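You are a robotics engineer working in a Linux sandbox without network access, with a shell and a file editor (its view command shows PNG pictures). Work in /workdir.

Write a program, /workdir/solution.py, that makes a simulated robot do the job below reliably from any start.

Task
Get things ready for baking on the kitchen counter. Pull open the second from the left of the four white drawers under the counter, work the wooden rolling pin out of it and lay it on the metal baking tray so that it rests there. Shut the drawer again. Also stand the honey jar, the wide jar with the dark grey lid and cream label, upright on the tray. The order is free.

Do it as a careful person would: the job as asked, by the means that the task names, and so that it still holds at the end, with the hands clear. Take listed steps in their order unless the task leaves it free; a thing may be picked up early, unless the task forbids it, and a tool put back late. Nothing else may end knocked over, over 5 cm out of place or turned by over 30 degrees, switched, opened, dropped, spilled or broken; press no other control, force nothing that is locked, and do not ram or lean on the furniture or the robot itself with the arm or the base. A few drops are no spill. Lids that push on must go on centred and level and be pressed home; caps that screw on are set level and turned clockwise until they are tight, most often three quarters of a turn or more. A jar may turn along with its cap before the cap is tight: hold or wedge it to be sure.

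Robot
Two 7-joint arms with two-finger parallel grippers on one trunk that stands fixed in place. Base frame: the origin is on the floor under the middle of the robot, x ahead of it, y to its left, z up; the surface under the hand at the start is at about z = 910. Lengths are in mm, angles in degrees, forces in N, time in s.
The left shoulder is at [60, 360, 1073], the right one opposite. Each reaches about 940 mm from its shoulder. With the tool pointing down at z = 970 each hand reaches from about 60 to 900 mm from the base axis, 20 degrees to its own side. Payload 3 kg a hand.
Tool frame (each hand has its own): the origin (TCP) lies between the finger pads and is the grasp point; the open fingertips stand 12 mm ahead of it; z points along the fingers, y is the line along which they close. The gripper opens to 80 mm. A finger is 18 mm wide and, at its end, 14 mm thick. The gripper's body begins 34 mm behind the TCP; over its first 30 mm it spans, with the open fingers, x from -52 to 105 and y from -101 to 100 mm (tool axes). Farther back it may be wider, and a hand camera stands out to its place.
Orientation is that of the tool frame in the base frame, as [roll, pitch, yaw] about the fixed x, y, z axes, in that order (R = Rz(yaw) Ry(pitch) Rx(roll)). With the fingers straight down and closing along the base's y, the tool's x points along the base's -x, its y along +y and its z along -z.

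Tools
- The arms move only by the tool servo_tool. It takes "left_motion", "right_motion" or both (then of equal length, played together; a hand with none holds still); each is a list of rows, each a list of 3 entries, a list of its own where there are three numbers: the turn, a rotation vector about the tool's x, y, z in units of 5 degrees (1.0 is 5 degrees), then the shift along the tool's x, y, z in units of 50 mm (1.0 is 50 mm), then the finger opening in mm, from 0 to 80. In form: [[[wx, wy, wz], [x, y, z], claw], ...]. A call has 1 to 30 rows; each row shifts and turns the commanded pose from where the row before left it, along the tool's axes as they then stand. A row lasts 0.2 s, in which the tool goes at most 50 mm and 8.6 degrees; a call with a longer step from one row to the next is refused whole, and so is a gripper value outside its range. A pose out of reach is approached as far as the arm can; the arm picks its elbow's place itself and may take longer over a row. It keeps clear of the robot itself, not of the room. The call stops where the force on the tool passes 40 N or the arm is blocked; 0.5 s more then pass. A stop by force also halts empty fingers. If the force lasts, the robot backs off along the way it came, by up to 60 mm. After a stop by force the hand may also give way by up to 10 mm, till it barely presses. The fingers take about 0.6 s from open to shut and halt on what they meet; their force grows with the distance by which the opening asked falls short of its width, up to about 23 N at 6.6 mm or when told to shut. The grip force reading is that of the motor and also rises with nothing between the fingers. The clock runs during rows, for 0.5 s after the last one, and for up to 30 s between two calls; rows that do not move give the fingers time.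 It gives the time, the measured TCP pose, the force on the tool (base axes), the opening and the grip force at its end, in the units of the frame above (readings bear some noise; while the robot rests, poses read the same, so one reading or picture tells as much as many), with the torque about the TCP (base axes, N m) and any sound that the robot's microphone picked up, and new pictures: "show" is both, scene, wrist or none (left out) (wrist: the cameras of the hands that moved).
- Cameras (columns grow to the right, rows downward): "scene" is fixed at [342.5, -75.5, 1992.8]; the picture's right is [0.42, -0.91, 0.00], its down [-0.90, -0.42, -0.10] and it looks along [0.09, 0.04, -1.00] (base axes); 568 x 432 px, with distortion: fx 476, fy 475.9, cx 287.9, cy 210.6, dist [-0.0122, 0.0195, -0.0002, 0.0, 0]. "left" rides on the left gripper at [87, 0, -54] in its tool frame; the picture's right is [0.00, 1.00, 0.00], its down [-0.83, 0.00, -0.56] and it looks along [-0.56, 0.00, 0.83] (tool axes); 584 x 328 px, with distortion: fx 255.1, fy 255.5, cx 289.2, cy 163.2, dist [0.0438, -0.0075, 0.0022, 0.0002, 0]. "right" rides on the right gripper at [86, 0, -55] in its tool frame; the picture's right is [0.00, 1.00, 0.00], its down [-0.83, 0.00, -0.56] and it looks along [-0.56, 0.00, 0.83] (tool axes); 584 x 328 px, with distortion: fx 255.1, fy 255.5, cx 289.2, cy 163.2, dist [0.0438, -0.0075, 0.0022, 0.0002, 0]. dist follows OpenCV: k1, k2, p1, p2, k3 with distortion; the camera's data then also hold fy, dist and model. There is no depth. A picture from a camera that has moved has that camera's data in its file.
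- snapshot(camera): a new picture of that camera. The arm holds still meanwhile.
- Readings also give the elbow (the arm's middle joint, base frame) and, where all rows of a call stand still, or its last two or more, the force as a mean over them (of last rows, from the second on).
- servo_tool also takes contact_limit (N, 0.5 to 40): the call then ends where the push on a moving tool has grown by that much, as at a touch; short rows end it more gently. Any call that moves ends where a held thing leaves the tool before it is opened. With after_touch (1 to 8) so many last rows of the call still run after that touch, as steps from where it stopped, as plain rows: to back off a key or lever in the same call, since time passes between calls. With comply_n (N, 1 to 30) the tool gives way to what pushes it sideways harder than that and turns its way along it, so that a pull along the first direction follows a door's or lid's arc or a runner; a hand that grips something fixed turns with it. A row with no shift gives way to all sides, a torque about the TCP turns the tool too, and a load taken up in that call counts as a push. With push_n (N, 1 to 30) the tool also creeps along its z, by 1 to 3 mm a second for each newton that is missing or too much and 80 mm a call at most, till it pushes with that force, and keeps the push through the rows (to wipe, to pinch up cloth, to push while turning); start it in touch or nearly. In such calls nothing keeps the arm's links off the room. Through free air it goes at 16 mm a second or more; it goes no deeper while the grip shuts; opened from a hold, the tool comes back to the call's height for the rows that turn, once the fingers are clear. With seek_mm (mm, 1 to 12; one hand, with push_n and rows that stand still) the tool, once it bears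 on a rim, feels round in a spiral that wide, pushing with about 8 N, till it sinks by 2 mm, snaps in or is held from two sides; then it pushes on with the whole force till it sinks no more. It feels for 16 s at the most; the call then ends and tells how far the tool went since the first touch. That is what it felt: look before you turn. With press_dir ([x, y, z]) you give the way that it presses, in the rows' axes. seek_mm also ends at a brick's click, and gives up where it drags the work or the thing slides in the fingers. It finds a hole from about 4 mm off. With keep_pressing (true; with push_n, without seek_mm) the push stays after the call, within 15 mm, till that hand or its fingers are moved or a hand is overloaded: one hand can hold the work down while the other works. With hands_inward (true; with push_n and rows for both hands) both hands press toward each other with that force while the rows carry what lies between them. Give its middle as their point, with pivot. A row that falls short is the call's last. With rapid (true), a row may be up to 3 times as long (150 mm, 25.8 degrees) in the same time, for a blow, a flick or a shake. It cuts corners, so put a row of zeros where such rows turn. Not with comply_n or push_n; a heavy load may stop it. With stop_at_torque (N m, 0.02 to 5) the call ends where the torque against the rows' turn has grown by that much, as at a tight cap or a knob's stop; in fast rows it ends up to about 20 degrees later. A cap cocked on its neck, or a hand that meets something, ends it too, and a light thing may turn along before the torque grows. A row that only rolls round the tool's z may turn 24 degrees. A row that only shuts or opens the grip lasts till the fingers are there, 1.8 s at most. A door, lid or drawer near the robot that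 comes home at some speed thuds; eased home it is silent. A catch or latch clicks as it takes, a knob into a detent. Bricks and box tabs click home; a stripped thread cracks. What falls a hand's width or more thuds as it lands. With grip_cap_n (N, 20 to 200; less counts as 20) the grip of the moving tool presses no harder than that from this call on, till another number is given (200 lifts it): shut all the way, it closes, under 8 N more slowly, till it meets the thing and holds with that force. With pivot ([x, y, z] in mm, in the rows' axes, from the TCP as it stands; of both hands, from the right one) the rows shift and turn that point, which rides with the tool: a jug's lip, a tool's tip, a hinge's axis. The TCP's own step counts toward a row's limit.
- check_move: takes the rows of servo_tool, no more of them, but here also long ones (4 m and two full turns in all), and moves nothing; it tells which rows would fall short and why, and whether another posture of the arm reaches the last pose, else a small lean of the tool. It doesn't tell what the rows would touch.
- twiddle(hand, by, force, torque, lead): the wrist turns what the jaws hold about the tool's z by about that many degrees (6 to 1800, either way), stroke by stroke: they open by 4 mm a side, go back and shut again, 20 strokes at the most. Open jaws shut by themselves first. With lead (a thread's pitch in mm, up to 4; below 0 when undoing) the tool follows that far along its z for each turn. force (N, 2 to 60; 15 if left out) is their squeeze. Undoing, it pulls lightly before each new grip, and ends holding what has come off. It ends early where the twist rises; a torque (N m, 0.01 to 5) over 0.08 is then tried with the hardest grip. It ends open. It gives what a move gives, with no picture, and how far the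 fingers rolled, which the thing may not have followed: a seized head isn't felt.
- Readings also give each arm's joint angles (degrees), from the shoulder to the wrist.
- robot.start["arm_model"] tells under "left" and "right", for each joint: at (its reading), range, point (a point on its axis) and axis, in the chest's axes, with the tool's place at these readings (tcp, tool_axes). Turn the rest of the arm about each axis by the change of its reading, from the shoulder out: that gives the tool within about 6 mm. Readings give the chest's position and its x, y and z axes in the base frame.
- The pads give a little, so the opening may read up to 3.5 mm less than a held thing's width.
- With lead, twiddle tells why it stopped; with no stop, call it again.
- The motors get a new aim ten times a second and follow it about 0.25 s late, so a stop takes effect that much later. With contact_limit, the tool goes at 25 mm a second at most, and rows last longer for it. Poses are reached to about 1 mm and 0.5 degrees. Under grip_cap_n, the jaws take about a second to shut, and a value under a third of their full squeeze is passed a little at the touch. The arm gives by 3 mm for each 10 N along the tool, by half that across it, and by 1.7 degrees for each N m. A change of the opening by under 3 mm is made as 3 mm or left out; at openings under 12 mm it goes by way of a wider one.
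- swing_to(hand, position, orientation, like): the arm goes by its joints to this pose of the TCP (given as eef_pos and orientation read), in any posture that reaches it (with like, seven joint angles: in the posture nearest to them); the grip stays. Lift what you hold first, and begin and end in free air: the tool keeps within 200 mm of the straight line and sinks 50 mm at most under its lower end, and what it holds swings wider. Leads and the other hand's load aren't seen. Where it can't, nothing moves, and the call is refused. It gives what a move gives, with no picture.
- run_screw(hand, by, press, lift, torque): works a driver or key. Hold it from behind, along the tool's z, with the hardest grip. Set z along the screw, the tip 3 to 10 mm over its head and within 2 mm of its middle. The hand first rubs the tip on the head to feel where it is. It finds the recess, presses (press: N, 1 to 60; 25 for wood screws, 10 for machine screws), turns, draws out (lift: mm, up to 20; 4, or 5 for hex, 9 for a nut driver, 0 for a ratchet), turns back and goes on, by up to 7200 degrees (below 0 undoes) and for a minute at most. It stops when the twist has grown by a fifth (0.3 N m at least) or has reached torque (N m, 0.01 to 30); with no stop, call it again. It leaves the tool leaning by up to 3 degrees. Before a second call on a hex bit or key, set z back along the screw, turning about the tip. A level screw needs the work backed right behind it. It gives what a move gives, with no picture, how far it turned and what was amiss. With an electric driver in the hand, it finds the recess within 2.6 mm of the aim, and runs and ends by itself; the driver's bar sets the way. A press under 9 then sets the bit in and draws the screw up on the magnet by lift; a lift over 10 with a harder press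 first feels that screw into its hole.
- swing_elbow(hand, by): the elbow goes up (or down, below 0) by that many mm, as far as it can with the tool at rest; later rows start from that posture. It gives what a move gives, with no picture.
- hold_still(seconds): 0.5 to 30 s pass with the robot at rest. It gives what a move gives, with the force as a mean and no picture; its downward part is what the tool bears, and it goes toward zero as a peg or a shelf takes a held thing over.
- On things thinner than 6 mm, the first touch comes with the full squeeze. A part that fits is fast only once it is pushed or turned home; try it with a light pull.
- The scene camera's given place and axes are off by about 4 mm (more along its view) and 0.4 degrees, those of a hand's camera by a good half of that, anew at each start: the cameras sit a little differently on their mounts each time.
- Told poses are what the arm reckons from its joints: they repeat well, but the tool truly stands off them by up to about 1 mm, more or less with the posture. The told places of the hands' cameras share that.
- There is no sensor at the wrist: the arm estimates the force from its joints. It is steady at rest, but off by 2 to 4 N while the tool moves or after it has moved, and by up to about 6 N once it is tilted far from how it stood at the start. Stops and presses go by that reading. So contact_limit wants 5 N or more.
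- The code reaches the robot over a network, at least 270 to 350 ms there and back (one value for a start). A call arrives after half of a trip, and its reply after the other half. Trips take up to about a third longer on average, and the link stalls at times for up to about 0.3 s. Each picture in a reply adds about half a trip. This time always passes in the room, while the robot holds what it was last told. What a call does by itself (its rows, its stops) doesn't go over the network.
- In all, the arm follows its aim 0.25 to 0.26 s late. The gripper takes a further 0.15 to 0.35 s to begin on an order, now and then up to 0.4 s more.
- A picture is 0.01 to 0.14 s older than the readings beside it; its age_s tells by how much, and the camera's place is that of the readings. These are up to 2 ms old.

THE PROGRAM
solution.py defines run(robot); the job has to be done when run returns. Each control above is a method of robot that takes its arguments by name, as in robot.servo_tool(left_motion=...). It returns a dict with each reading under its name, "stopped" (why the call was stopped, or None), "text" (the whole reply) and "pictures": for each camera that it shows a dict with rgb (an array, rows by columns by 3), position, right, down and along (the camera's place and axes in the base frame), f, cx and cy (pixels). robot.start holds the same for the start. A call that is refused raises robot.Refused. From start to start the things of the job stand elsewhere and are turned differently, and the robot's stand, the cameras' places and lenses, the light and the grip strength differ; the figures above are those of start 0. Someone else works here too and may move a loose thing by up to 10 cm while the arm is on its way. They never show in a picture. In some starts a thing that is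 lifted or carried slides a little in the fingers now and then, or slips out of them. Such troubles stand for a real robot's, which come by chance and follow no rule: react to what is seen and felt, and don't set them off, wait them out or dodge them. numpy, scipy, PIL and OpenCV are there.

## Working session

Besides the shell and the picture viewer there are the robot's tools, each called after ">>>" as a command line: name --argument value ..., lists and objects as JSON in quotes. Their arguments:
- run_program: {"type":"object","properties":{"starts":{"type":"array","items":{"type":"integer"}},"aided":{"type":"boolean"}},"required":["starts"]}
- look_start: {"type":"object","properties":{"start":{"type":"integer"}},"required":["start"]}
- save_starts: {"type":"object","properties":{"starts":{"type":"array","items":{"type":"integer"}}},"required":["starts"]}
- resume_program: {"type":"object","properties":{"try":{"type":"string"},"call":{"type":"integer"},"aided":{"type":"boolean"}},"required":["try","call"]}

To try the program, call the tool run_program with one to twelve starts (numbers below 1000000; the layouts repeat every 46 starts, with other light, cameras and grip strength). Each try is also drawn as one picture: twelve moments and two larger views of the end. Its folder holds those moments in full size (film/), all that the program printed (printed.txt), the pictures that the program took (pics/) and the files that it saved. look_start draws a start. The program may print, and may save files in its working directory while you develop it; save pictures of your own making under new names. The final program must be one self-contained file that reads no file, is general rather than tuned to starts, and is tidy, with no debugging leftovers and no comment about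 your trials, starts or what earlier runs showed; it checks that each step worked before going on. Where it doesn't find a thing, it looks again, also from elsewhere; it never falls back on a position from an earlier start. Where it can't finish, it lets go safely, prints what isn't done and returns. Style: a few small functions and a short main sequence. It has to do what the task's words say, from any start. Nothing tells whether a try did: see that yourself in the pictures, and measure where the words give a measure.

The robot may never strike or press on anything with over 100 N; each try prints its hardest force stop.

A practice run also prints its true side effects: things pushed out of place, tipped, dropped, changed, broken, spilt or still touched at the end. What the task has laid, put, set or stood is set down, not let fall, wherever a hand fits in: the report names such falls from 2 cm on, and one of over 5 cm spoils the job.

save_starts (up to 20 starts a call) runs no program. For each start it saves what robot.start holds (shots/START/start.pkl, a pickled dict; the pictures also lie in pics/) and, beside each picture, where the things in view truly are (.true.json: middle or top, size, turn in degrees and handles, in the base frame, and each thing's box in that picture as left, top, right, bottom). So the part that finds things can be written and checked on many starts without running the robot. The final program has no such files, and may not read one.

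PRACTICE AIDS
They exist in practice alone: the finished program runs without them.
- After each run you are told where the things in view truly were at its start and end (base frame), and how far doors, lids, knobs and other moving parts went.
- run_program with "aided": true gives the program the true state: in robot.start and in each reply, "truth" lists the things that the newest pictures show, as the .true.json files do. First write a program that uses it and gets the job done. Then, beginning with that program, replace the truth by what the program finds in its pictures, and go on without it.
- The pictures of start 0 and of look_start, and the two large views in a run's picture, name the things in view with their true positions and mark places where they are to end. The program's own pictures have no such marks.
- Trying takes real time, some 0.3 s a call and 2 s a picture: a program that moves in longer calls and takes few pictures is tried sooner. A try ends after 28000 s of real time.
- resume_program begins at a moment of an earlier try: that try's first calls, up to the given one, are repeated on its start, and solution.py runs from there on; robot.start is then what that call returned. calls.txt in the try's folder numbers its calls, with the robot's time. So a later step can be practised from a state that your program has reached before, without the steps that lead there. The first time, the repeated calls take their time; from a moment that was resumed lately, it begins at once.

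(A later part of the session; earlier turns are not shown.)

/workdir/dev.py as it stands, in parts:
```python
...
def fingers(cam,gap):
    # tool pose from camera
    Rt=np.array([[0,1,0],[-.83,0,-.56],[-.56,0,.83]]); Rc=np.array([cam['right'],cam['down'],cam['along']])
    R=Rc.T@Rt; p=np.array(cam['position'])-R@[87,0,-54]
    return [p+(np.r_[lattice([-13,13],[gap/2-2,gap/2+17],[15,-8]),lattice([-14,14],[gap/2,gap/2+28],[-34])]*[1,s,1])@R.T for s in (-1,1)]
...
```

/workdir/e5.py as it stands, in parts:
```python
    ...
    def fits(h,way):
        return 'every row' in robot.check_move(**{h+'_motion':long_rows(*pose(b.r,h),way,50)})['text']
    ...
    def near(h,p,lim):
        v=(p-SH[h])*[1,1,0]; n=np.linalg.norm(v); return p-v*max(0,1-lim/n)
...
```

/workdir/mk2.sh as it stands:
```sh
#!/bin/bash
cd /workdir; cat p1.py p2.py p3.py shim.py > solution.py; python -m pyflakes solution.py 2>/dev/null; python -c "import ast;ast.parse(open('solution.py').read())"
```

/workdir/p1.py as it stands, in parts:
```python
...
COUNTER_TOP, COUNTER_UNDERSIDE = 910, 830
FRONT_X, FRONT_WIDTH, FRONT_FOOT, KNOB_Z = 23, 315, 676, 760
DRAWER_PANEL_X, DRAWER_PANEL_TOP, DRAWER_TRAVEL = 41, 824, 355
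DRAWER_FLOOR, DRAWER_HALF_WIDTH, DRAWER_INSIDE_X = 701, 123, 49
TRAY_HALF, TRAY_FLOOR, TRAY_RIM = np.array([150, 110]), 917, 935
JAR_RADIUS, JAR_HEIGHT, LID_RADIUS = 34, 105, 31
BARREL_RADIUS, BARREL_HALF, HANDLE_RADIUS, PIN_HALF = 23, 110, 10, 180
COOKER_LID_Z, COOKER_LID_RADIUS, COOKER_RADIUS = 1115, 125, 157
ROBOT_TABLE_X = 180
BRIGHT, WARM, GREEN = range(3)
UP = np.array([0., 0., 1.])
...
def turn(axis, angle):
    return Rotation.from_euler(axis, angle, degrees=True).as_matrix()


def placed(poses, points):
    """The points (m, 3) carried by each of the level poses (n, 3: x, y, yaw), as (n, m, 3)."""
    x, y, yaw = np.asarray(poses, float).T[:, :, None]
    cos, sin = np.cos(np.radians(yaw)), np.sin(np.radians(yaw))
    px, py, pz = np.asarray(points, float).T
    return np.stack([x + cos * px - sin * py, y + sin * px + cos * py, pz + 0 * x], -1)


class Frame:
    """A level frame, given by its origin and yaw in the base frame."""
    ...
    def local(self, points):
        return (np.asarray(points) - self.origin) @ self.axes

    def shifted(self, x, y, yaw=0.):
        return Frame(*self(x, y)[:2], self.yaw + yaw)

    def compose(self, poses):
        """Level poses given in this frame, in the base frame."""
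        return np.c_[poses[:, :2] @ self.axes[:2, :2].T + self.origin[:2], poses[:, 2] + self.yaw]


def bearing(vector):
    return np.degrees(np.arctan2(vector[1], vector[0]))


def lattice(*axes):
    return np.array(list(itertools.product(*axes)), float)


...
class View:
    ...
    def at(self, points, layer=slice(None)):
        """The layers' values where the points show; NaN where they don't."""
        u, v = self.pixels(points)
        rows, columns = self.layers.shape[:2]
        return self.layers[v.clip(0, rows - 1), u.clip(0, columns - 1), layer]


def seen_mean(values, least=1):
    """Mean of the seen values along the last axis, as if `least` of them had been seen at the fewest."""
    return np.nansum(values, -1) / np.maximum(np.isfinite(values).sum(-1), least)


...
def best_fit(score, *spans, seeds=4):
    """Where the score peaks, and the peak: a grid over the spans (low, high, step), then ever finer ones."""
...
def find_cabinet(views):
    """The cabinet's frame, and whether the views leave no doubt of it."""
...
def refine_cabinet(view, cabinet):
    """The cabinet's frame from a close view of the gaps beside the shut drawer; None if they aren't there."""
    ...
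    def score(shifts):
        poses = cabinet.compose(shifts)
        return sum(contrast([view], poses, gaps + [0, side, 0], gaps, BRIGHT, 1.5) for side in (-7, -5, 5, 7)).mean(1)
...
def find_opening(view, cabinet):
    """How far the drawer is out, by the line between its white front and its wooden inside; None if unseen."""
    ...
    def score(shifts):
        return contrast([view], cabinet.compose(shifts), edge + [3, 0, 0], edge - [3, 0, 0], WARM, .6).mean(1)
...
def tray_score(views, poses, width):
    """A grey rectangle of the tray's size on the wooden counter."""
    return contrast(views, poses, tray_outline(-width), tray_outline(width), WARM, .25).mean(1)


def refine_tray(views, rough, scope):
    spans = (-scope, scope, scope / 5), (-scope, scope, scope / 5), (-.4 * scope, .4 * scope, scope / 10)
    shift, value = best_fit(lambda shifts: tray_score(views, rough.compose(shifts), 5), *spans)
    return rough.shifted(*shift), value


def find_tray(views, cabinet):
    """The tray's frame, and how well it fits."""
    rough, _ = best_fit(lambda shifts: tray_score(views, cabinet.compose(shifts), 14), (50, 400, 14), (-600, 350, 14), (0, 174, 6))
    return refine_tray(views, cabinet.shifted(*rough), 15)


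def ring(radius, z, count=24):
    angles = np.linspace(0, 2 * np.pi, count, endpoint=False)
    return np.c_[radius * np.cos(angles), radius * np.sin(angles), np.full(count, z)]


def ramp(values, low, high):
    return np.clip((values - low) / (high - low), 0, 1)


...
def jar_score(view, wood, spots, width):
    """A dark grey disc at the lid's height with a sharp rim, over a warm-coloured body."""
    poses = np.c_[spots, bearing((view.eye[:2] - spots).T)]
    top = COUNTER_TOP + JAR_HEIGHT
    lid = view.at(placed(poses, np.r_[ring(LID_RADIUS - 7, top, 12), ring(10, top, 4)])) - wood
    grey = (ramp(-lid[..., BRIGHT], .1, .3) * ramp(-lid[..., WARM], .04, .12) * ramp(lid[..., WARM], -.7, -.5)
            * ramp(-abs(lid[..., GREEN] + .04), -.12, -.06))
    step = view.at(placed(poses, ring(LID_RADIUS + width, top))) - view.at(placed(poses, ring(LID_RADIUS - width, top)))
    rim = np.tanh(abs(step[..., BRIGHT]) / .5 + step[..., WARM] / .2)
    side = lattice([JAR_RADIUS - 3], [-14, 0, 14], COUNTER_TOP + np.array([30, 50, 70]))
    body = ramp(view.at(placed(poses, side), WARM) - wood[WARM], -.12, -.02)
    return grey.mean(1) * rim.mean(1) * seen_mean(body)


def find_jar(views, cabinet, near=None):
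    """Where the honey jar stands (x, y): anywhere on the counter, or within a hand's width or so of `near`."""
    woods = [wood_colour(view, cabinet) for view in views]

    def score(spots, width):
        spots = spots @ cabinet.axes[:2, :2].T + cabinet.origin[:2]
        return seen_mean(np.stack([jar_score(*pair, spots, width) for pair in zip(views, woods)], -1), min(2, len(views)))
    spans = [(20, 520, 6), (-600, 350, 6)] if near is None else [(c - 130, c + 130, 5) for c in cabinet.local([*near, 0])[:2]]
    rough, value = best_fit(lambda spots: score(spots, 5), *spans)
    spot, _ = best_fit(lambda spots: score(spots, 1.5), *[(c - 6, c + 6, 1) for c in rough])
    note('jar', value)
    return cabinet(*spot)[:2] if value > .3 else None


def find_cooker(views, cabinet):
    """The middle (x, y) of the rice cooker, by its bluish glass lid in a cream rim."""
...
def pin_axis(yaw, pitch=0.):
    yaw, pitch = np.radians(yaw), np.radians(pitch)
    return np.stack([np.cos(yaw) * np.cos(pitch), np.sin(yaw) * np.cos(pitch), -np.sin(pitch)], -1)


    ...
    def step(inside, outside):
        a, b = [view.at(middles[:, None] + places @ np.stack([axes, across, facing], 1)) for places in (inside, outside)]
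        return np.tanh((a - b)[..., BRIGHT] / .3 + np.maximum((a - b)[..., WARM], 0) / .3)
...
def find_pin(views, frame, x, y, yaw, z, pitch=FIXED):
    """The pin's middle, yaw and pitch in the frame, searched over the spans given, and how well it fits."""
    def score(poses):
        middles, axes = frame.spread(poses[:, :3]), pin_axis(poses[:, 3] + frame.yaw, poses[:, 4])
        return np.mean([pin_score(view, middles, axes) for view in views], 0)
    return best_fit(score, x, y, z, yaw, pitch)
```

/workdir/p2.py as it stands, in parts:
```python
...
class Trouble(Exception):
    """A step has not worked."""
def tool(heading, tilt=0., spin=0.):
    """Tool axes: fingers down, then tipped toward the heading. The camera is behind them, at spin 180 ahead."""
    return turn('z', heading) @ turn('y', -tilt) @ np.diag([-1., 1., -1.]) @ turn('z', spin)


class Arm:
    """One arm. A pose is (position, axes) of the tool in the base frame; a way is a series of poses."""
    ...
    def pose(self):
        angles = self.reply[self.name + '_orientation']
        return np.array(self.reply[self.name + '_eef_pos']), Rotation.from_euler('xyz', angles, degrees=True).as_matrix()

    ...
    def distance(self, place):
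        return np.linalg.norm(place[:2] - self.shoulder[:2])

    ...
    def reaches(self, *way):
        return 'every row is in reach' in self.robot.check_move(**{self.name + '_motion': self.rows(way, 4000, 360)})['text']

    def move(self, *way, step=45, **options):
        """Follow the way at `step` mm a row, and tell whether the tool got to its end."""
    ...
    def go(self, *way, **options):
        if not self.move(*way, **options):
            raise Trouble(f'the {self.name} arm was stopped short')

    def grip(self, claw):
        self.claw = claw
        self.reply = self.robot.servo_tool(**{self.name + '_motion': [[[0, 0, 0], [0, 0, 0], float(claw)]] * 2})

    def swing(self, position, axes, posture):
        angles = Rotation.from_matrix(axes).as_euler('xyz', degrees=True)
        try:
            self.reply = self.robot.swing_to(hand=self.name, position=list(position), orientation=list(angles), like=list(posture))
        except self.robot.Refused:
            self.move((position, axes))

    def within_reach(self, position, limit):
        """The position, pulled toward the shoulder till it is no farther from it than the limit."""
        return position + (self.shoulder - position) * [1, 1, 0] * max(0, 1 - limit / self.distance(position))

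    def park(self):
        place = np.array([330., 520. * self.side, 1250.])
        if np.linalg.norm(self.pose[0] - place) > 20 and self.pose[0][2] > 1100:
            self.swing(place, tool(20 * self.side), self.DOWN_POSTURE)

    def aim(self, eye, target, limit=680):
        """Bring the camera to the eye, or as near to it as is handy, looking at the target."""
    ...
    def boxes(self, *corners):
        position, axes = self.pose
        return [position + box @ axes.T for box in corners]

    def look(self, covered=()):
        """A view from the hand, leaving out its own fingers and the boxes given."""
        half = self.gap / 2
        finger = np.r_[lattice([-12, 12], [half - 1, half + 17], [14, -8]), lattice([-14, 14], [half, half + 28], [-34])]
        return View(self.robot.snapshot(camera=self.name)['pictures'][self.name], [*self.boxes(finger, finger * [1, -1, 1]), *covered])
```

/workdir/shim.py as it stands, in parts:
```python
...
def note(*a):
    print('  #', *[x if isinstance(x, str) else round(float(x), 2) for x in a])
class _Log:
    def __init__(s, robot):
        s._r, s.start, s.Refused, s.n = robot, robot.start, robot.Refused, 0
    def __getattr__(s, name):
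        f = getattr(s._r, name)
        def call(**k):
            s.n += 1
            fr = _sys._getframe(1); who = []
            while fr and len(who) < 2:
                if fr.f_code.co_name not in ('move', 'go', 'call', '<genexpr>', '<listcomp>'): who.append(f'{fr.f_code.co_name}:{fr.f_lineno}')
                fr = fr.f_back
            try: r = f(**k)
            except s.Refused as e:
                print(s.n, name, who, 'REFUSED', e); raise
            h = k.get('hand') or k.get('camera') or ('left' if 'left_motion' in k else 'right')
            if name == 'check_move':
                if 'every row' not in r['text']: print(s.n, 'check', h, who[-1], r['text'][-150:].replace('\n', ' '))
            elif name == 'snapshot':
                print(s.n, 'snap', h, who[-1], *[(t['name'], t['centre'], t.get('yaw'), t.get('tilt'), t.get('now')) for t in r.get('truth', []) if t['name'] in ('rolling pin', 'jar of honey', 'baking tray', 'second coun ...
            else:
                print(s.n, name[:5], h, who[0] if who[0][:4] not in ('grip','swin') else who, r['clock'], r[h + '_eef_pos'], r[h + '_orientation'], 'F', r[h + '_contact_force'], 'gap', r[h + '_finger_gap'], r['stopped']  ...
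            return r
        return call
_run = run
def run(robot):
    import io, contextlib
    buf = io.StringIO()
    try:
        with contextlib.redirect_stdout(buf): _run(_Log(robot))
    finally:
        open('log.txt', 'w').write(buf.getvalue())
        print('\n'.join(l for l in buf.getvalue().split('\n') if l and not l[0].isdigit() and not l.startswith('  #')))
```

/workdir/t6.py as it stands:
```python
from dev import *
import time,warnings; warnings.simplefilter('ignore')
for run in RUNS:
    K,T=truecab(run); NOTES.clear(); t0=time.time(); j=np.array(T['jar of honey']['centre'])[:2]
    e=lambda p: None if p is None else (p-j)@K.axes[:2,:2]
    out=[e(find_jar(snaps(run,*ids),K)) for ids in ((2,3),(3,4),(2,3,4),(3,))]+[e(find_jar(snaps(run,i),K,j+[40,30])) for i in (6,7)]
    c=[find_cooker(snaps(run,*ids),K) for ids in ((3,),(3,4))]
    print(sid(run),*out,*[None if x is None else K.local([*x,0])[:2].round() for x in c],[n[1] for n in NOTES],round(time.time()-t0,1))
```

```bash
cd /workdir && python - <<'EOF'
s=open('p1.py').read()
old=s[s.index("    side = lattice([JAR_RADIUS - 3]"):s.index("def find_jar")]
new='''    side = lattice([JAR_RADIUS - 3], [-14, 0, 14], COUNTER_TOP + np.array([30, 50, 70]))
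    body = seen_mean(ramp(view.at(placed(poses, side), WARM) - wood[WARM], -.12, -.02))
    from_above = 1 - ramp((np.linalg.norm(view.eye[:2] - spots, axis=1) - LID_RADIUS) / (view.eye[2] - top), .15, .3)
    return grey.mean(1) * rim.mean(1) * np.maximum(body, from_above)


'''
s=s.replace(old,new).replace("a sharp rim, over a warm-coloured body.","a sharp rim, over a warm-coloured body where that shows.")
old=s[s.index("def find_tray"):s.index("def ring(")]
new='''def search_area(cabinet, near, step):
    """Spans over the whole counter, or over a hand's width or so around a place."""
    if near is None:
        return (20, 520, step), (-600, 350, step)
    return [(middle - 125, middle + 125, step) for middle in cabinet.local([*near[:2], 0])[:2]]


def find_tray(views, cabinet, near=None):
    """The tray's frame, and how well it fits."""
    rough, _ = best_fit(lambda shifts: tray_score(views, cabinet.compose(shifts), 14), *search_area(cabinet, near, 14), (0, 174, 6))
    return refine_tray(views, cabinet.shifted(*rough), 15)


'''
s=s.replace(old,new)
s=s.replace("""    spans = [(20, 520, 6), (-600, 350, 6)] if near is None else [(c - 130, c + 130, 5) for c in cabinet.local([*near, 0])[:2]]
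    rough, value = best_fit(lambda spots: score(spots, 5), *spans)""","""    rough, value = best_fit(lambda spots: score(spots, 5), *search_area(cabinet, near, 5))""")
s=s.replace('"""Where the honey jar stands (x, y): anywhere on the counter, or within a hand\'s width or so of `near`."""','"""Where the honey jar stands (x, y); None if it is not seen."""')
open('p1.py','w').write(s)
EOF
cat > p3.py <<'EOF'


# ---------------------------------------------------------------- the kitchen

class Kitchen:
    """The arms, and what is known of where things are."""

    def __init__(self, robot):
        self.robot, self.arms = robot, [Arm(robot, 'right'), Arm(robot, 'left')]
        self.cabinet = self.tray = self.jar = self.pin = self.cooker = None
        self.opening = 0.

    @property
    def drawer(self):
        return self.cabinet.shifted(-self.opening, 0)

    def by_distance(self, place):
        return sorted(self.arms, key=lambda arm: arm.distance(place))

    def other(self, arm):
        return self.arms[1 - self.arms.index(arm)]

    def overhang(self, half_width=125, middle=0):
        """How far the tray, or the pin on it, juts out over that stretch of the drawer."""
        points = self.tray.spread(lattice(np.linspace(-150, 150, 31), np.linspace(-110, 110, 23), [0]))
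        if self.pin:
            points = np.r_[points, self.pin.spread(lattice(np.linspace(-PIN_HALF, PIN_HALF, 37), [-20, 20], [0]))]
        x, y, _ = self.cabinet.local(points).T
        return -x[abs(y - middle) < half_width].min(initial=0)

    def jar_is_on_tray(self):
        return self.jar is not None and (abs(self.tray.local([*self.jar, 0])[:2]) < TRAY_HALF - JAR_RADIUS).all()


def withdraw(kitchen, arm):
    """Bring the hand up into free air: in front of the counter if it is below its top, else back along the fingers."""
    (position, axes), cabinet = arm.pose, kitchen.cabinet
    if position[2] < COUNTER_TOP:
        x, y, z = cabinet.local(position)
        x = min(x, -75 - .7 * kitchen.overhang())
        arm.move((position + 45 * UP if axes[2, 2] < -.85 else cabinet(x, y, z + 45), axes), step=12)
        arm.move((cabinet(x, y, 850), axes), (cabinet(x, y, 1140), tool(cabinet.yaw)), step=30)
    elif position[2] < 1120:
        position = position - 90 * axes[:, 2]
        arm.move((position, axes), step=20)
        arm.move((arm.within_reach(np.r_[position[:2], 1200], 700), axes))


def clear_hands(kitchen):
    """Set down whatever a hand still holds, and park both hands."""
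    for arm in kitchen.arms:
        if arm.claw == 0 and arm.gap > 36:
            position, axes = arm.pose
            arm.move((position - 150 * UP, axes), step=4, contact_limit=6)
        if arm.claw == 0 and arm.gap > 5:
            arm.grip(min(80, arm.gap + 18))
        withdraw(kitchen, arm)
    for arm in kitchen.arms:
        arm.park()


def locate_cabinet(kitchen):
    """Look at the drawer fronts with both hands; in doubt, face the counter squarely and look again."""
    for arm in kitchen.arms:
        place = np.array([290., 300. * arm.side, 1130.])
        arm.move((place + [60, 0, 90], tool(0)), (place, tool(0, 8)))
    for spread in (250, 100, 400, None):
        cabinet, sure = find_cabinet([arm.look() for arm in kitchen.arms])
        if sure:
            kitchen.cabinet = cabinet
            return
        if spread is None:
            raise Trouble('the drawers were not found')
        for arm in kitchen.arms:
            x, y, _ = cabinet.local([330., 330. * arm.side, 0])
            x = np.clip(x - 60, -380, -230)
            y = max(y * arm.side, spread - 100) * arm.side
            arm.aim(cabinet(x, y, 1190), cabinet(0, y, COUNTER_UNDERSIDE + 40))


def survey(kitchen):
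    """Find the tray, the jar and the cooker from above, with the second hand too if the first misses one."""
    cabinet, views = kitchen.cabinet, []
    for arm in kitchen.by_distance(cabinet(300, -150)):
        kitchen.other(arm).park()
        for x, y, ahead in ((-50, -150, 260), (20, -200, 400), (20, -430, 400)):
            arm.aim(cabinet(x, y, 1310), cabinet(x + ahead, y, COUNTER_TOP), 720)
            views.append(arm.look())
        (kitchen.tray, fit), kitchen.jar = find_tray(views[::3], cabinet), find_jar(views, cabinet)
        note('tray', fit)
        kitchen.cooker = find_cooker(views[-2:], cabinet)
        if fit > .5 and kitchen.jar is not None:
            return
    if fit < .4:
        raise Trouble('the tray was not found')


def watch_tray(kitchen, helper):
    """Post the free hand where it sees the tray past the working arm."""
    helper.park()
    middle = kitchen.cabinet.local(kitchen.tray.origin)
    helper.aim(kitchen.cabinet(40, middle[1] + 480 * helper.side, 1350), kitchen.tray(0, 0, COUNTER_TOP), 580)


def tray_has_moved(kitchen, arm, load):
    """Look at the tray with the free hand, and note its new place if it is no longer where it was."""
    hand, held = lattice([-55, 110], [-105, 105], [-30, -260]), lattice([-load, load], [-28, 28], [-45, 45])
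    views = [kitchen.other(arm).look(arm.boxes(hand, held))]
    (tray, fit), (_, former_fit) = find_tray(views, kitchen.cabinet, kitchen.tray.origin), refine_tray(views, kitchen.tray, 5)
    note('tray', fit, former_fit)
    if fit > former_fit + .1:
        kitchen.tray = tray
    return kitchen.tray is tray


def check_grip(arm, width, name):
    if abs(arm.gap - width) > 8:
        raise Trouble(f'the {name} is not in the hand')


def set_down(arm, pose, highest):
    """Lower what the hand holds toward the pose till it touches, which must be under the given height."""
    arm.move(pose, step=2, contact_limit=6)
    if arm.pose[0][2] > highest:
        raise Trouble('something is in the way on the tray')


# ---------------------------------------------------------------- the jar

JAR_GRIP_Z, JAR_LIFT = COUNTER_TOP + JAR_HEIGHT - 11, 42


def at_jar(spot, heading, tilt, lift=0., back=0.):
    """The pose that holds the jar by its lid over the spot, or that stands back from there along the fingers."""
    axes = tool(heading, tilt, 180)
    return Frame(*spot, heading)(-3, 0, JAR_GRIP_Z + lift) - back * axes[:, 2], axes


def cooker_clearance(kitchen, spot, heading, tilt):
    if kitchen.cooker is None:
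        return np.inf
    position, axes = at_jar(spot, heading, tilt)
    hand = position + lattice([-25, 25], [-101, 101], [-34, -65, -100]) @ axes.T
    return np.linalg.norm(hand[:, :2] - kitchen.cooker, axis=1).min() - COOKER_RADIUS


def jar_heading(kitchen, arm, spot, tilt):
    """A heading within reach from which the hand gets to the spot clear of the cooker; None if there is none."""
    straight = bearing(spot - arm.shoulder[:2])

    def cost(heading):
        return abs(heading - straight) - 9 * min(cooker_clearance(kitchen, spot, heading, tilt), 5)
    for heading in sorted(straight + np.arange(-60, 61, 4), key=cost):
        if arm.reaches(*[at_jar(spot, heading, tilt + more, lift, back) for more, lift, back in ((0, 5, 75), (5, 0, 0), (0, 0, 0), (0, JAR_LIFT, 0))]):
            note('heading', straight, heading, tilt, cooker_clearance(kitchen, spot, heading, tilt))
            return heading
    return None


def follow_jar(kitchen, arm):
    """Look at the jar from the hand that comes for it; tell how far it is from where it was thought to be."""
    spot = find_jar([arm.look()], kitchen.cabinet, kitchen.jar)
    if spot is None:
        raise Trouble('the jar is not where it was')
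    shift, kitchen.jar = np.linalg.norm(spot - kitchen.jar), spot
    return shift


def pick_jar(kitchen, arm, tilt):
    arm.claw = 80
    arm.swing(*at_jar(kitchen.jar, bearing(kitchen.jar - arm.shoulder[:2]), tilt, 110, 200), arm.REACHING_POSTURE)
    follow_jar(kitchen, arm)
    heading = jar_heading(kitchen, arm, kitchen.jar, tilt)
    if heading is None:
        raise Trouble('the jar is out of reach')
    arm.go(at_jar(kitchen.jar, heading, tilt, 50, 140), at_jar(kitchen.jar, heading, tilt, 5, 75), step=30)
    if follow_jar(kitchen, arm) > 25:
        raise Trouble('the jar was moved')
    arm.go(at_jar(kitchen.jar, heading, tilt, 0, 55), at_jar(kitchen.jar, heading, tilt), step=5, contact_limit=7)
    arm.grip(0)
    check_grip(arm, 2 * JAR_RADIUS, 'jar')
    retreat = Frame(*kitchen.jar, heading)(-70, 0)[:2]
    arm.go(*[at_jar(spot, heading, tilt, JAR_LIFT) for spot in (kitchen.jar, retreat)], step=12)


def jar_corner(kitchen, arm, tilt):
    """The tray's corner for the jar, on the side away from the drawer to leave the pin's way free, and the heading there."""
    tray, cabinet = kitchen.tray, kitchen.cabinet
    away = -np.sign(tray.local(cabinet(*PIN_TURNING_PLACE))[1])
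    inward = np.sign(tray.axes[:, 0] @ cabinet(1, -.2) - tray.axes[:, 0] @ cabinet.origin)
    for side, end in itertools.product((away, -away), (inward, -inward)):
        corner = tray(92 * end, 54 * side)[:2]
        heading = jar_heading(kitchen, arm, corner, tilt)
        if heading is not None and cooker_clearance(kitchen, corner, heading, tilt) > 0:
            return corner, heading
    raise Trouble('the tray is out of reach')


def put_jar(kitchen, arm, tilt):
    for _ in range(3):
        corner, heading = jar_corner(kitchen, arm, tilt)
        arm.go(at_jar(corner, heading, tilt, JAR_LIFT), step=18)
        if not tray_has_moved(kitchen, arm, JAR_RADIUS):
            break
    set_down(arm, at_jar(corner, heading, tilt, -2), JAR_GRIP_Z + 22)
    check_grip(arm, 2 * JAR_RADIUS, 'jar')
    arm.grip(80)
    arm.go(at_jar(corner, heading, tilt, 10, 70), step=12)
    kitchen.jar = corner
    follow_jar(kitchen, arm)


def stand_jar(kitchen):
    survey(kitchen)
    if kitchen.jar is None:
        raise Trouble('the jar was not found')
    if not kitchen.jar_is_on_tray():
        arm, helper = kitchen.by_distance(kitchen.jar)
        tilt = np.interp(arm.distance(kitchen.jar), (650, 900), (38, 58))
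        watch_tray(kitchen, helper)
        pick_jar(kitchen, arm, tilt)
        put_jar(kitchen, arm, tilt)
    if not kitchen.jar_is_on_tray():
        raise Trouble('the jar is not on the tray')


# ---------------------------------------------------------------- the drawer

KNOB_WIDTH, HOOK_Z, FINGER_HALF = 27, 814, 9


def knob_way(kitchen, opening, lean):
    """The way from above the counter's edge down to the knob; under the edge the hand has to lie flatter."""
    cabinet, tilt = kitchen.cabinet, np.interp(opening, (0, 60), (58, 42))
    x = min(-opening - 5, -80 - .7 * kitchen.overhang())
    places = (x, 0, 1140), (x, 0, 970), [x, 0, KNOB_Z] + 45 * turn('x', -lean) @ UP, (-opening, 0, KNOB_Z)
    return [(cabinet(*place), cabinet.axes @ turn('x', -lean * part) @ tool(0, tilt * part)) for place, part in zip(places, (0, .3, .85, 1))]


def slide_by_knob(kitchen, target):
    """Take the knob, slide the drawer to the target opening, and let go."""
    def at_knob(opening):
        return knob_way(kitchen, opening, lean)[-1]
    clear_hands(kitchen)
    for arm, lean in [(arm, -size * arm.side) for size in (15, 30, 0) for arm in kitchen.by_distance(kitchen.cabinet.origin)]:
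        if arm.reaches(*knob_way(kitchen, kitchen.opening, lean), at_knob(60), *knob_way(kitchen, target, lean)[::-1]):
            break
    else:
        raise Trouble('the knob is out of reach')
    note('knob', arm.name, lean)
    arm.claw = 56
    arm.go(*knob_way(kitchen, kitchen.opening, lean)[:3])
    if kitchen.opening == 0:
        kitchen.cabinet = refine_cabinet(arm.look(), kitchen.cabinet) or kitchen.cabinet
    arm.move(at_knob(kitchen.opening), step=5, contact_limit=8)
    arm.grip(0)
    check_grip(arm, KNOB_WIDTH, 'knob')
    if target > 0:
        arm.move(at_knob(max(60, kitchen.opening)), at_knob(target), step=10)
    else:
        arm.move(at_knob(min(60, kitchen.opening)), at_knob(min(20, kitchen.opening)), step=10)
        arm.move(at_knob(-9), step=3, contact_limit=25)
    check_grip(arm, KNOB_WIDTH, 'knob')
    kitchen.opening = max(-kitchen.cabinet.local(arm.pose[0])[0], 0)
    arm.grip(56)
    way = knob_way(kitchen, kitchen.opening, lean)[2::-1]
    arm.move(way[0], step=15)
    arm.move(*way[1:])


def slide_by_edge(kitchen, target):
    """Slide the open drawer on by the top edge of its front, with the shut fingers behind it or before it."""
    cabinet, outward = kitchen.cabinet, target > kitchen.opening
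    touch, clear = (DRAWER_PANEL_X + FINGER_HALF, 18) if outward else (FRONT_X - FINGER_HALF, -18)
    start, end = touch - kitchen.opening + clear, touch - target
    way = [(cabinet(x, 0, z), tool(cabinet.yaw)) for x, z in
           ((start, 1100), (start, 850), (start, HOOK_Z), (end, HOOK_Z), (end + clear, HOOK_Z), (end + clear, 930))]
    clear_hands(kitchen)
    arm = next((arm for arm in kitchen.by_distance(cabinet.origin)[::-1] if arm.reaches(*way)), None)
    if arm is None:
        raise Trouble("the drawer's edge is out of reach")
    arm.claw = 0
    arm.go(*way[:2], step=40)
    arm.go(way[2], step=5, contact_limit=8)
    arm.move(way[3], step=12)
    arm.go(*way[4:], step=25)
    kitchen.opening = find_opening(arm.look(), cabinet) or 0.
    if abs(kitchen.opening - target) > 12:
        raise Trouble('the drawer did not follow the hand')
    kitchen.opening = target


def open_drawer(kitchen):
    """Pull the drawer part way by its knob, then as far as it goes without meeting the robot's table."""
    cabinet = kitchen.cabinet
    corners_x = min(cabinet(FRONT_X, side * FRONT_WIDTH / 2)[0] for side in (-1, 1))
    widest = min(DRAWER_TRAVEL, (corners_x - ROBOT_TABLE_X - 12) / cabinet.axes[0, 0])
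    part = max(140, 125 + kitchen.overhang())
    if kitchen.opening < part - 8:
        slide_by_knob(kitchen, part)
    if kitchen.opening < part - 8:
        raise Trouble('the drawer did not open')
    if kitchen.opening < widest - 12:
        slide_by_edge(kitchen, widest)


def shut_drawer(kitchen):
    part = max(120, 85 + kitchen.overhang())
    if kitchen.opening > part + 30:
        slide_by_edge(kitchen, part)
    if kitchen.opening > 0:
        slide_by_knob(kitchen, 0)
    if kitchen.opening > 5:
        raise Trouble('the drawer did not shut')


# ---------------------------------------------------------------- the pin

PIN_Z, PIN_FRONTMOST, HAND_FRONTMOST, HAND_TILT = DRAWER_FLOOR + BARREL_RADIUS, 236, 175, 8
PIN_CARRY_Z, PIN_TURNING_PLACE = 990, (-80, 0)


def at_pin(frame, middle, yaw=0., pitch=0., roll=0., along=0., rise=2.):
    """The pose astride the pin's barrel, `along` it from its middle and `rise` back from its axis."""
    axes = frame.axes @ turn('z', yaw) @ turn('y', pitch) @ turn('x', roll)
    return frame(*middle) + axes @ [along, 0, rise], axes @ tool(0, HAND_TILT)


def see_pin_in_drawer(kitchen, arm):
    drawer, views = kitchen.drawer, []
    for z, tilt in ((1000, -10), (890, 0)):
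        arm.go((drawer(170, 0, z), tool(drawer.yaw, tilt)))
        views.append(arm.look())
    pin, value = find_pin(views, drawer, (205, 335, 10), (-102, 102, 6), (-36, 36, 3), (PIN_Z, PIN_Z, 1))
    note('pin', *pin, value)
    if value < .55:
        raise Trouble('the pin was not found in the drawer')
    return pin[:3], pin[3]


def rake_pin(kitchen, arm, middle, yaw, along):
    """Bring a pin that lies too near a wall for the hand toward the drawer's middle, between half-open fingers."""
    drawer, spot = kitchen.drawer, middle + along * pin_axis(yaw)
    roll = np.clip(.4 * spot[1], -30, 30)
    arm.claw = np.clip(2 * ((DRAWER_HALF_WIDTH - abs(spot[1]) - 4) / np.cos(np.radians(roll)) - 14), 26, 54)
    arm.go(at_pin(drawer, spot + 100 * UP, yaw, roll=roll, rise=45), at_pin(drawer, spot, yaw, roll=roll, rise=45), step=25)
    if arm.move(at_pin(drawer, spot, yaw, roll=roll, rise=13), step=3, contact_limit=6):
        arm.move(at_pin(drawer, spot * [1, 0, 1], yaw, rise=10), step=4, contact_limit=20)
    else:
        position, axes = arm.pose
        arm.move((position - drawer.axes[:, 1] * 40 * np.sign(spot[1]), axes), step=3, contact_limit=20)
    position, axes = arm.pose
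    arm.go((position - 40 * axes[:, 2], axes), step=10)


def take_pin(kitchen, arm):
    """Work the pin straight, to the front and the middle of the drawer, till it can be held where it balances."""
    drawer = kitchen.drawer
    for _ in range(10):
        arm.claw = 66
        middle, yaw = see_pin_in_drawer(kitchen, arm)
        sin, cos = abs(np.sin(np.radians(yaw))), np.cos(np.radians(yaw))
        under_edge = kitchen.opening - max(kitchen.overhang(60) + 30, 50 + 70 * sin)
        past_tray = kitchen.opening - kitchen.overhang() - 52 - 70 * sin
        along, entry = [(np.clip(middle[0], HAND_FRONTMOST, x) - middle[0]) / cos for x in (under_edge, min(under_edge, past_tray))]
        side = (middle + along * pin_axis(yaw))[1]
        if abs(side) > 26:
            rake_pin(kitchen, arm, middle, yaw, entry)
            continue
        arm.go(at_pin(drawer, middle + 70 * UP, yaw, roll=.4 * side, along=entry, rise=35),
               at_pin(drawer, middle, yaw, roll=.4 * side, along=along, rise=35), step=25)
        arm.go(at_pin(drawer, middle, yaw, roll=.4 * side, along=along), step=4, contact_limit=8)
        arm.grip(0)
        check_grip(arm, 2 * BARREL_RADIUS, 'pin')
        x = max(PIN_FRONTMOST, HAND_FRONTMOST - along)
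        arm.go(at_pin(drawer, [x, 0, PIN_Z + 2], along=along), step=8)
        if along > -6 or (middle[0] - x < 5 and along > -16):
            return along
        arm.grip(60)
        arm.go(at_pin(drawer, [x, 0, PIN_Z], along=along, rise=40), step=10)
    raise Trouble('the pin could not be worked into reach')


def way_out(kitchen, along):
    """Lift the pin, tip its front up and draw it out between the drawer's front and the counter's edge."""
    drawer, under_edge = kitchen.drawer, COUNTER_UNDERSIDE - BARREL_RADIUS - 7
    y = min((0, 65, -65), key=lambda y: max(kitchen.overhang(110, y), kitchen.opening - PIN_FRONTMOST - 58))
    slope = (DRAWER_PANEL_TOP + BARREL_RADIUS + 11 - under_edge) / (kitchen.opening - DRAWER_PANEL_X)
    pitch, clear = np.degrees(np.arctan(slope)), kitchen.opening - PIN_HALF - kitchen.overhang(30, y) - 16
    lifted = [at_pin(drawer, [PIN_FRONTMOST, side, 798], pitch=3, along=along) for side in (0, y)]
    slanted = [at_pin(drawer, [x, y, under_edge + slope * (kitchen.opening - x)], pitch=pitch, along=along) for x in (PIN_FRONTMOST, clear)]
    return [*lifted, *slanted, at_pin(drawer, [clear, y, PIN_CARRY_Z], along=along)]


def way_to_tray(kitchen, arm, along, roll):
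    """From over the drawer to the tray's long side across from the jar, ending with the handles on the rim."""
    tray, cabinet = kitchen.tray, kitchen.cabinet
    start = tray.local(cabinet(*PIN_TURNING_PLACE))
    jar = tray.local([*kitchen.jar, 0]) if kitchen.jar_is_on_tray() else -start
    x, y, _ = cabinet.local(tray(-8 * np.sign(jar[0]), -44 * np.sign(jar[1])))
    yaw = (tray.yaw - cabinet.yaw + 90 + 15 * arm.side) % 180 - 90 - 15 * arm.side
    height = PIN_CARRY_Z if start[1] * np.sign(jar[1]) < 10 else COUNTER_TOP + JAR_HEIGHT + 50
    roll *= -np.sign(cabinet.shifted(x, y, yaw).local(arm.shoulder)[1])
    places = (*PIN_TURNING_PLACE, height), (x, y, height), (x, y, TRAY_RIM + HANDLE_RADIUS - 12)
    return [at_pin(cabinet, place, yaw, roll=roll, along=along) for place in places]


def pin_plan(kitchen):
    """The arm that can take the pin all the way while the other watches, and how far its hand has to lean at the tray."""
    for roll, arm in itertools.product((0, 12), kitchen.by_distance(kitchen.cabinet(-300, 0))[::-1]):
        down = [at_pin(kitchen.drawer, [PIN_FRONTMOST, 0, z]) for z in (1000, PIN_Z)]
        way = *down, *way_out(kitchen, 0), *way_to_tray(kitchen, arm, 0, roll)
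        if arm.reaches(*way):
            watch_tray(kitchen, kitchen.other(arm))
            if arm.reaches(*way):
                note('pin plan', arm.name, roll)
                return arm, roll
            kitchen.other(arm).park()
    raise Trouble('the tray is out of reach with the pin')


def pin_on_tray(kitchen, views):
    """The pin's frame if the views show it lying on the tray, else None."""
    pin, value = find_pin(views, kitchen.tray, (-50, 50, 10), (-84, 84, 6), (-30, 30, 3), (942, 942, 1))
    note('pin on tray', *pin, value)
    return kitchen.tray.shifted(*pin[[0, 1, 3]]) if value > .6 else None


def lay_pin(kitchen):
    arm, roll = pin_plan(kitchen)
    along = take_pin(kitchen, arm)
    out = way_out(kitchen, along)
    arm.go(*out[:-1], step=5, contact_limit=12)
    arm.go(out[-1], step=20)
    for _ in range(3):
        turned, over, down = way_to_tray(kitchen, arm, along, roll)
        arm.go(turned, over, step=20)
        if not tray_has_moved(kitchen, arm, PIN_HALF + 20):
            break
    set_down(arm, down, TRAY_RIM + 30)
    check_grip(arm, 2 * BARREL_RADIUS, 'pin')
    arm.grip(58)
    position, axes = arm.pose
    arm.go((position + 40 * UP, axes), step=8)
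    withdraw(kitchen, arm)
    kitchen.pin = pin_on_tray(kitchen, [kitchen.other(arm).look(), arm.look()])
    if not kitchen.pin:
        raise Trouble('the pin is not on the tray')


# ---------------------------------------------------------------- the sequence

def attempt(kitchen, step, tries):
    """Try a step till it works, and tell whether it did; the hands end clear."""
    for _ in range(tries):
        try:
            step(kitchen)
            return True
        except (Trouble, kitchen.robot.Refused) as trouble:
            print(f'{step.__name__}: {trouble}')
        finally:
            clear_hands(kitchen)
    return False


def run(robot):
    kitchen = Kitchen(robot)
    if attempt(kitchen, locate_cabinet, 2):
        attempt(kitchen, stand_jar, 6)
        if attempt(kitchen, open_drawer, 3):
            attempt(kitchen, lay_pin, 2)
        attempt(kitchen, shut_drawer, 2)
EOF
python - <<'EOF'
s=open('/workdir/shim.py').read()
s=s.replace("r['stopped'] or '',","r['stopped'] or '', *[l[l.find('can:') + 4:] for l in r['text'].split('\\n') if 'out of reach' in l],")
s=s.replace("        return call\n","        return call\n")
s=s.replace("            return r\n","                s.joints.append((s.n, h, r[h + '_joint angles']))\n            return r\n").replace("robot.Refused, 0\n","robot.Refused, 0\n        s.joints = _J\n").replace("class _Log:","_J = []\nclass _Log:")
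s=s.replace("        open('log.txt', 'w').write(buf.getvalue())\n","        open('log.txt', 'w').write(buf.getvalue()); open('joints.txt', 'w').write('\\n'.join(map(str, _J)))\n")
s=s.replace("(t['name'], t['centre'], t.get('yaw'), t.get('tilt'), t.get('now'))","(t['name'], t['centre'], t.get('yaw'), t.get('foot_top_z') if 'pin' in t['name'] else t.get('tilt'), t.get('now'))")
open('/workdir/shim.py','w').write(s)
EOF
./mk2.sh; python t6.py | cut -c1-200
```

```text
3 [-6.4 -2.6] [-5.6 -3.4] [-5.6 -3.4] [-6.4 -2.6] [1.  1.2] [0.1 1. ] None [ 366. -590.] [0.41, 0.82, 0.82, 0.83, 0.91, 0.98, 0.22, 0.52] 1.4
4 [-3.6  0.7] [-2.  0.] [-2.  0.] [-3.6  0.7] [4.2 0.1] [ 3.1 -0.4] None [ 360. -586.] [0.44, 0.89, 0.89, 0.87, 0.96, 0.97, 0.21, 0.5] 1.4
6 [-6.9 -0.6] [-8.  -1.1] [-8.  -1.1] [-6.9 -0.6] [1.1 3. ] [-0.1  2.2] None [ 368. -592.] [0.41, 0.81, 0.81, 0.82, 0.94, 0.99, 0.24, 0.54] 1.4
9 [-4.6 -1.4] [-4.8 -2.9] [-4.8 -2.9] [-4.6 -1.4] [1.5 4.6] [0.  4.9] None [ 365. -589.] [0.48, 0.96, 0.96, 0.95, 0.96, 0.97, 0.21, 0.44] 1.4
10 [-6.  -0.4] [-6.  -0.7] [-6.7 -0.9] [-5.1  0.2] [-1.2 -0.5] [-0.  -2.6] None [ 358. -579.] [0.89, 0.85, 0.85, 0.92, 0.93, 0.95, 0.19, 0.34] 1.3
15 [ 0.  -2.6] [ 1.6 -1.3] [ 1.9 -2.1] [ 0.2 -3.4] [-1.6 -1.5] [-1.5 -1.1] None [ 371. -591.] [0.98, 0.96, 0.97, 0.97, 0.98, 0.95, 0.21, 0.49] 1.4
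17 [-4.2  0.9] [-3.1 -1.9] [-3.2  0.7] [-4.2  0. ] [-0.8 -1.1] [-0.7 -0.8] None [ 367. -590.] [0.99, 0.99, 0.99, 0.99, 0.99, 0.99, 0.21, 0.51] 1.3
26 [-1.6  5. ] [-1.1  4.9] [-1.1  4.9] [-1.6  5. ] [ 3.1 -5.4] [ 1.5 -4.6] None [ 376. -592.] [0.45, 0.83, 0.83, 0.9, 0.94, 0.99, 0.22, 0.54] 1.4
28 [-2.9 -3.4] [-2.1 -4.5] [-2.1 -4.5] [-2.9 -3.4] [-2.1  0.6] [-1.9  0.1] None [ 370. -594.] [0.49, 0.98, 0.98, 0.98, 0.99, 0.99, 0.23, 0.53] 1.5
29 [-10.4   1.1] [-10.4  -2. ] [-11.5  -0.6] [-10.9   0.4] [-0.5 -2.4] [ 1. -2.] None [ 360. -585.] [0.73, 0.76, 0.69, 0.8, 0.95, 0.97, 0.21, 0.48] 1.5
33 [1.  0.1] [ 2.1 -0.9] [ 2.1 -0.9] [1.  0.1] [-4.2 -3.1] [-4.  -2.6] None [ 369. -588.] [0.46, 0.85, 0.85, 0.92, 0.96, 0.99, 0.21, 0.52] 1.7
47 [-3.5 -1.8] [-5.5 -1.9] [-3.5 -1.7] [-3.6 -2.3] [-1.7  0.5] [-1.5  0.3] [ 511. -144.] [ 374. -584.] [0.83, 0.82, 0.82, 0.85, 0.99, 0.98, 0.3, 0.33] 1.7
```

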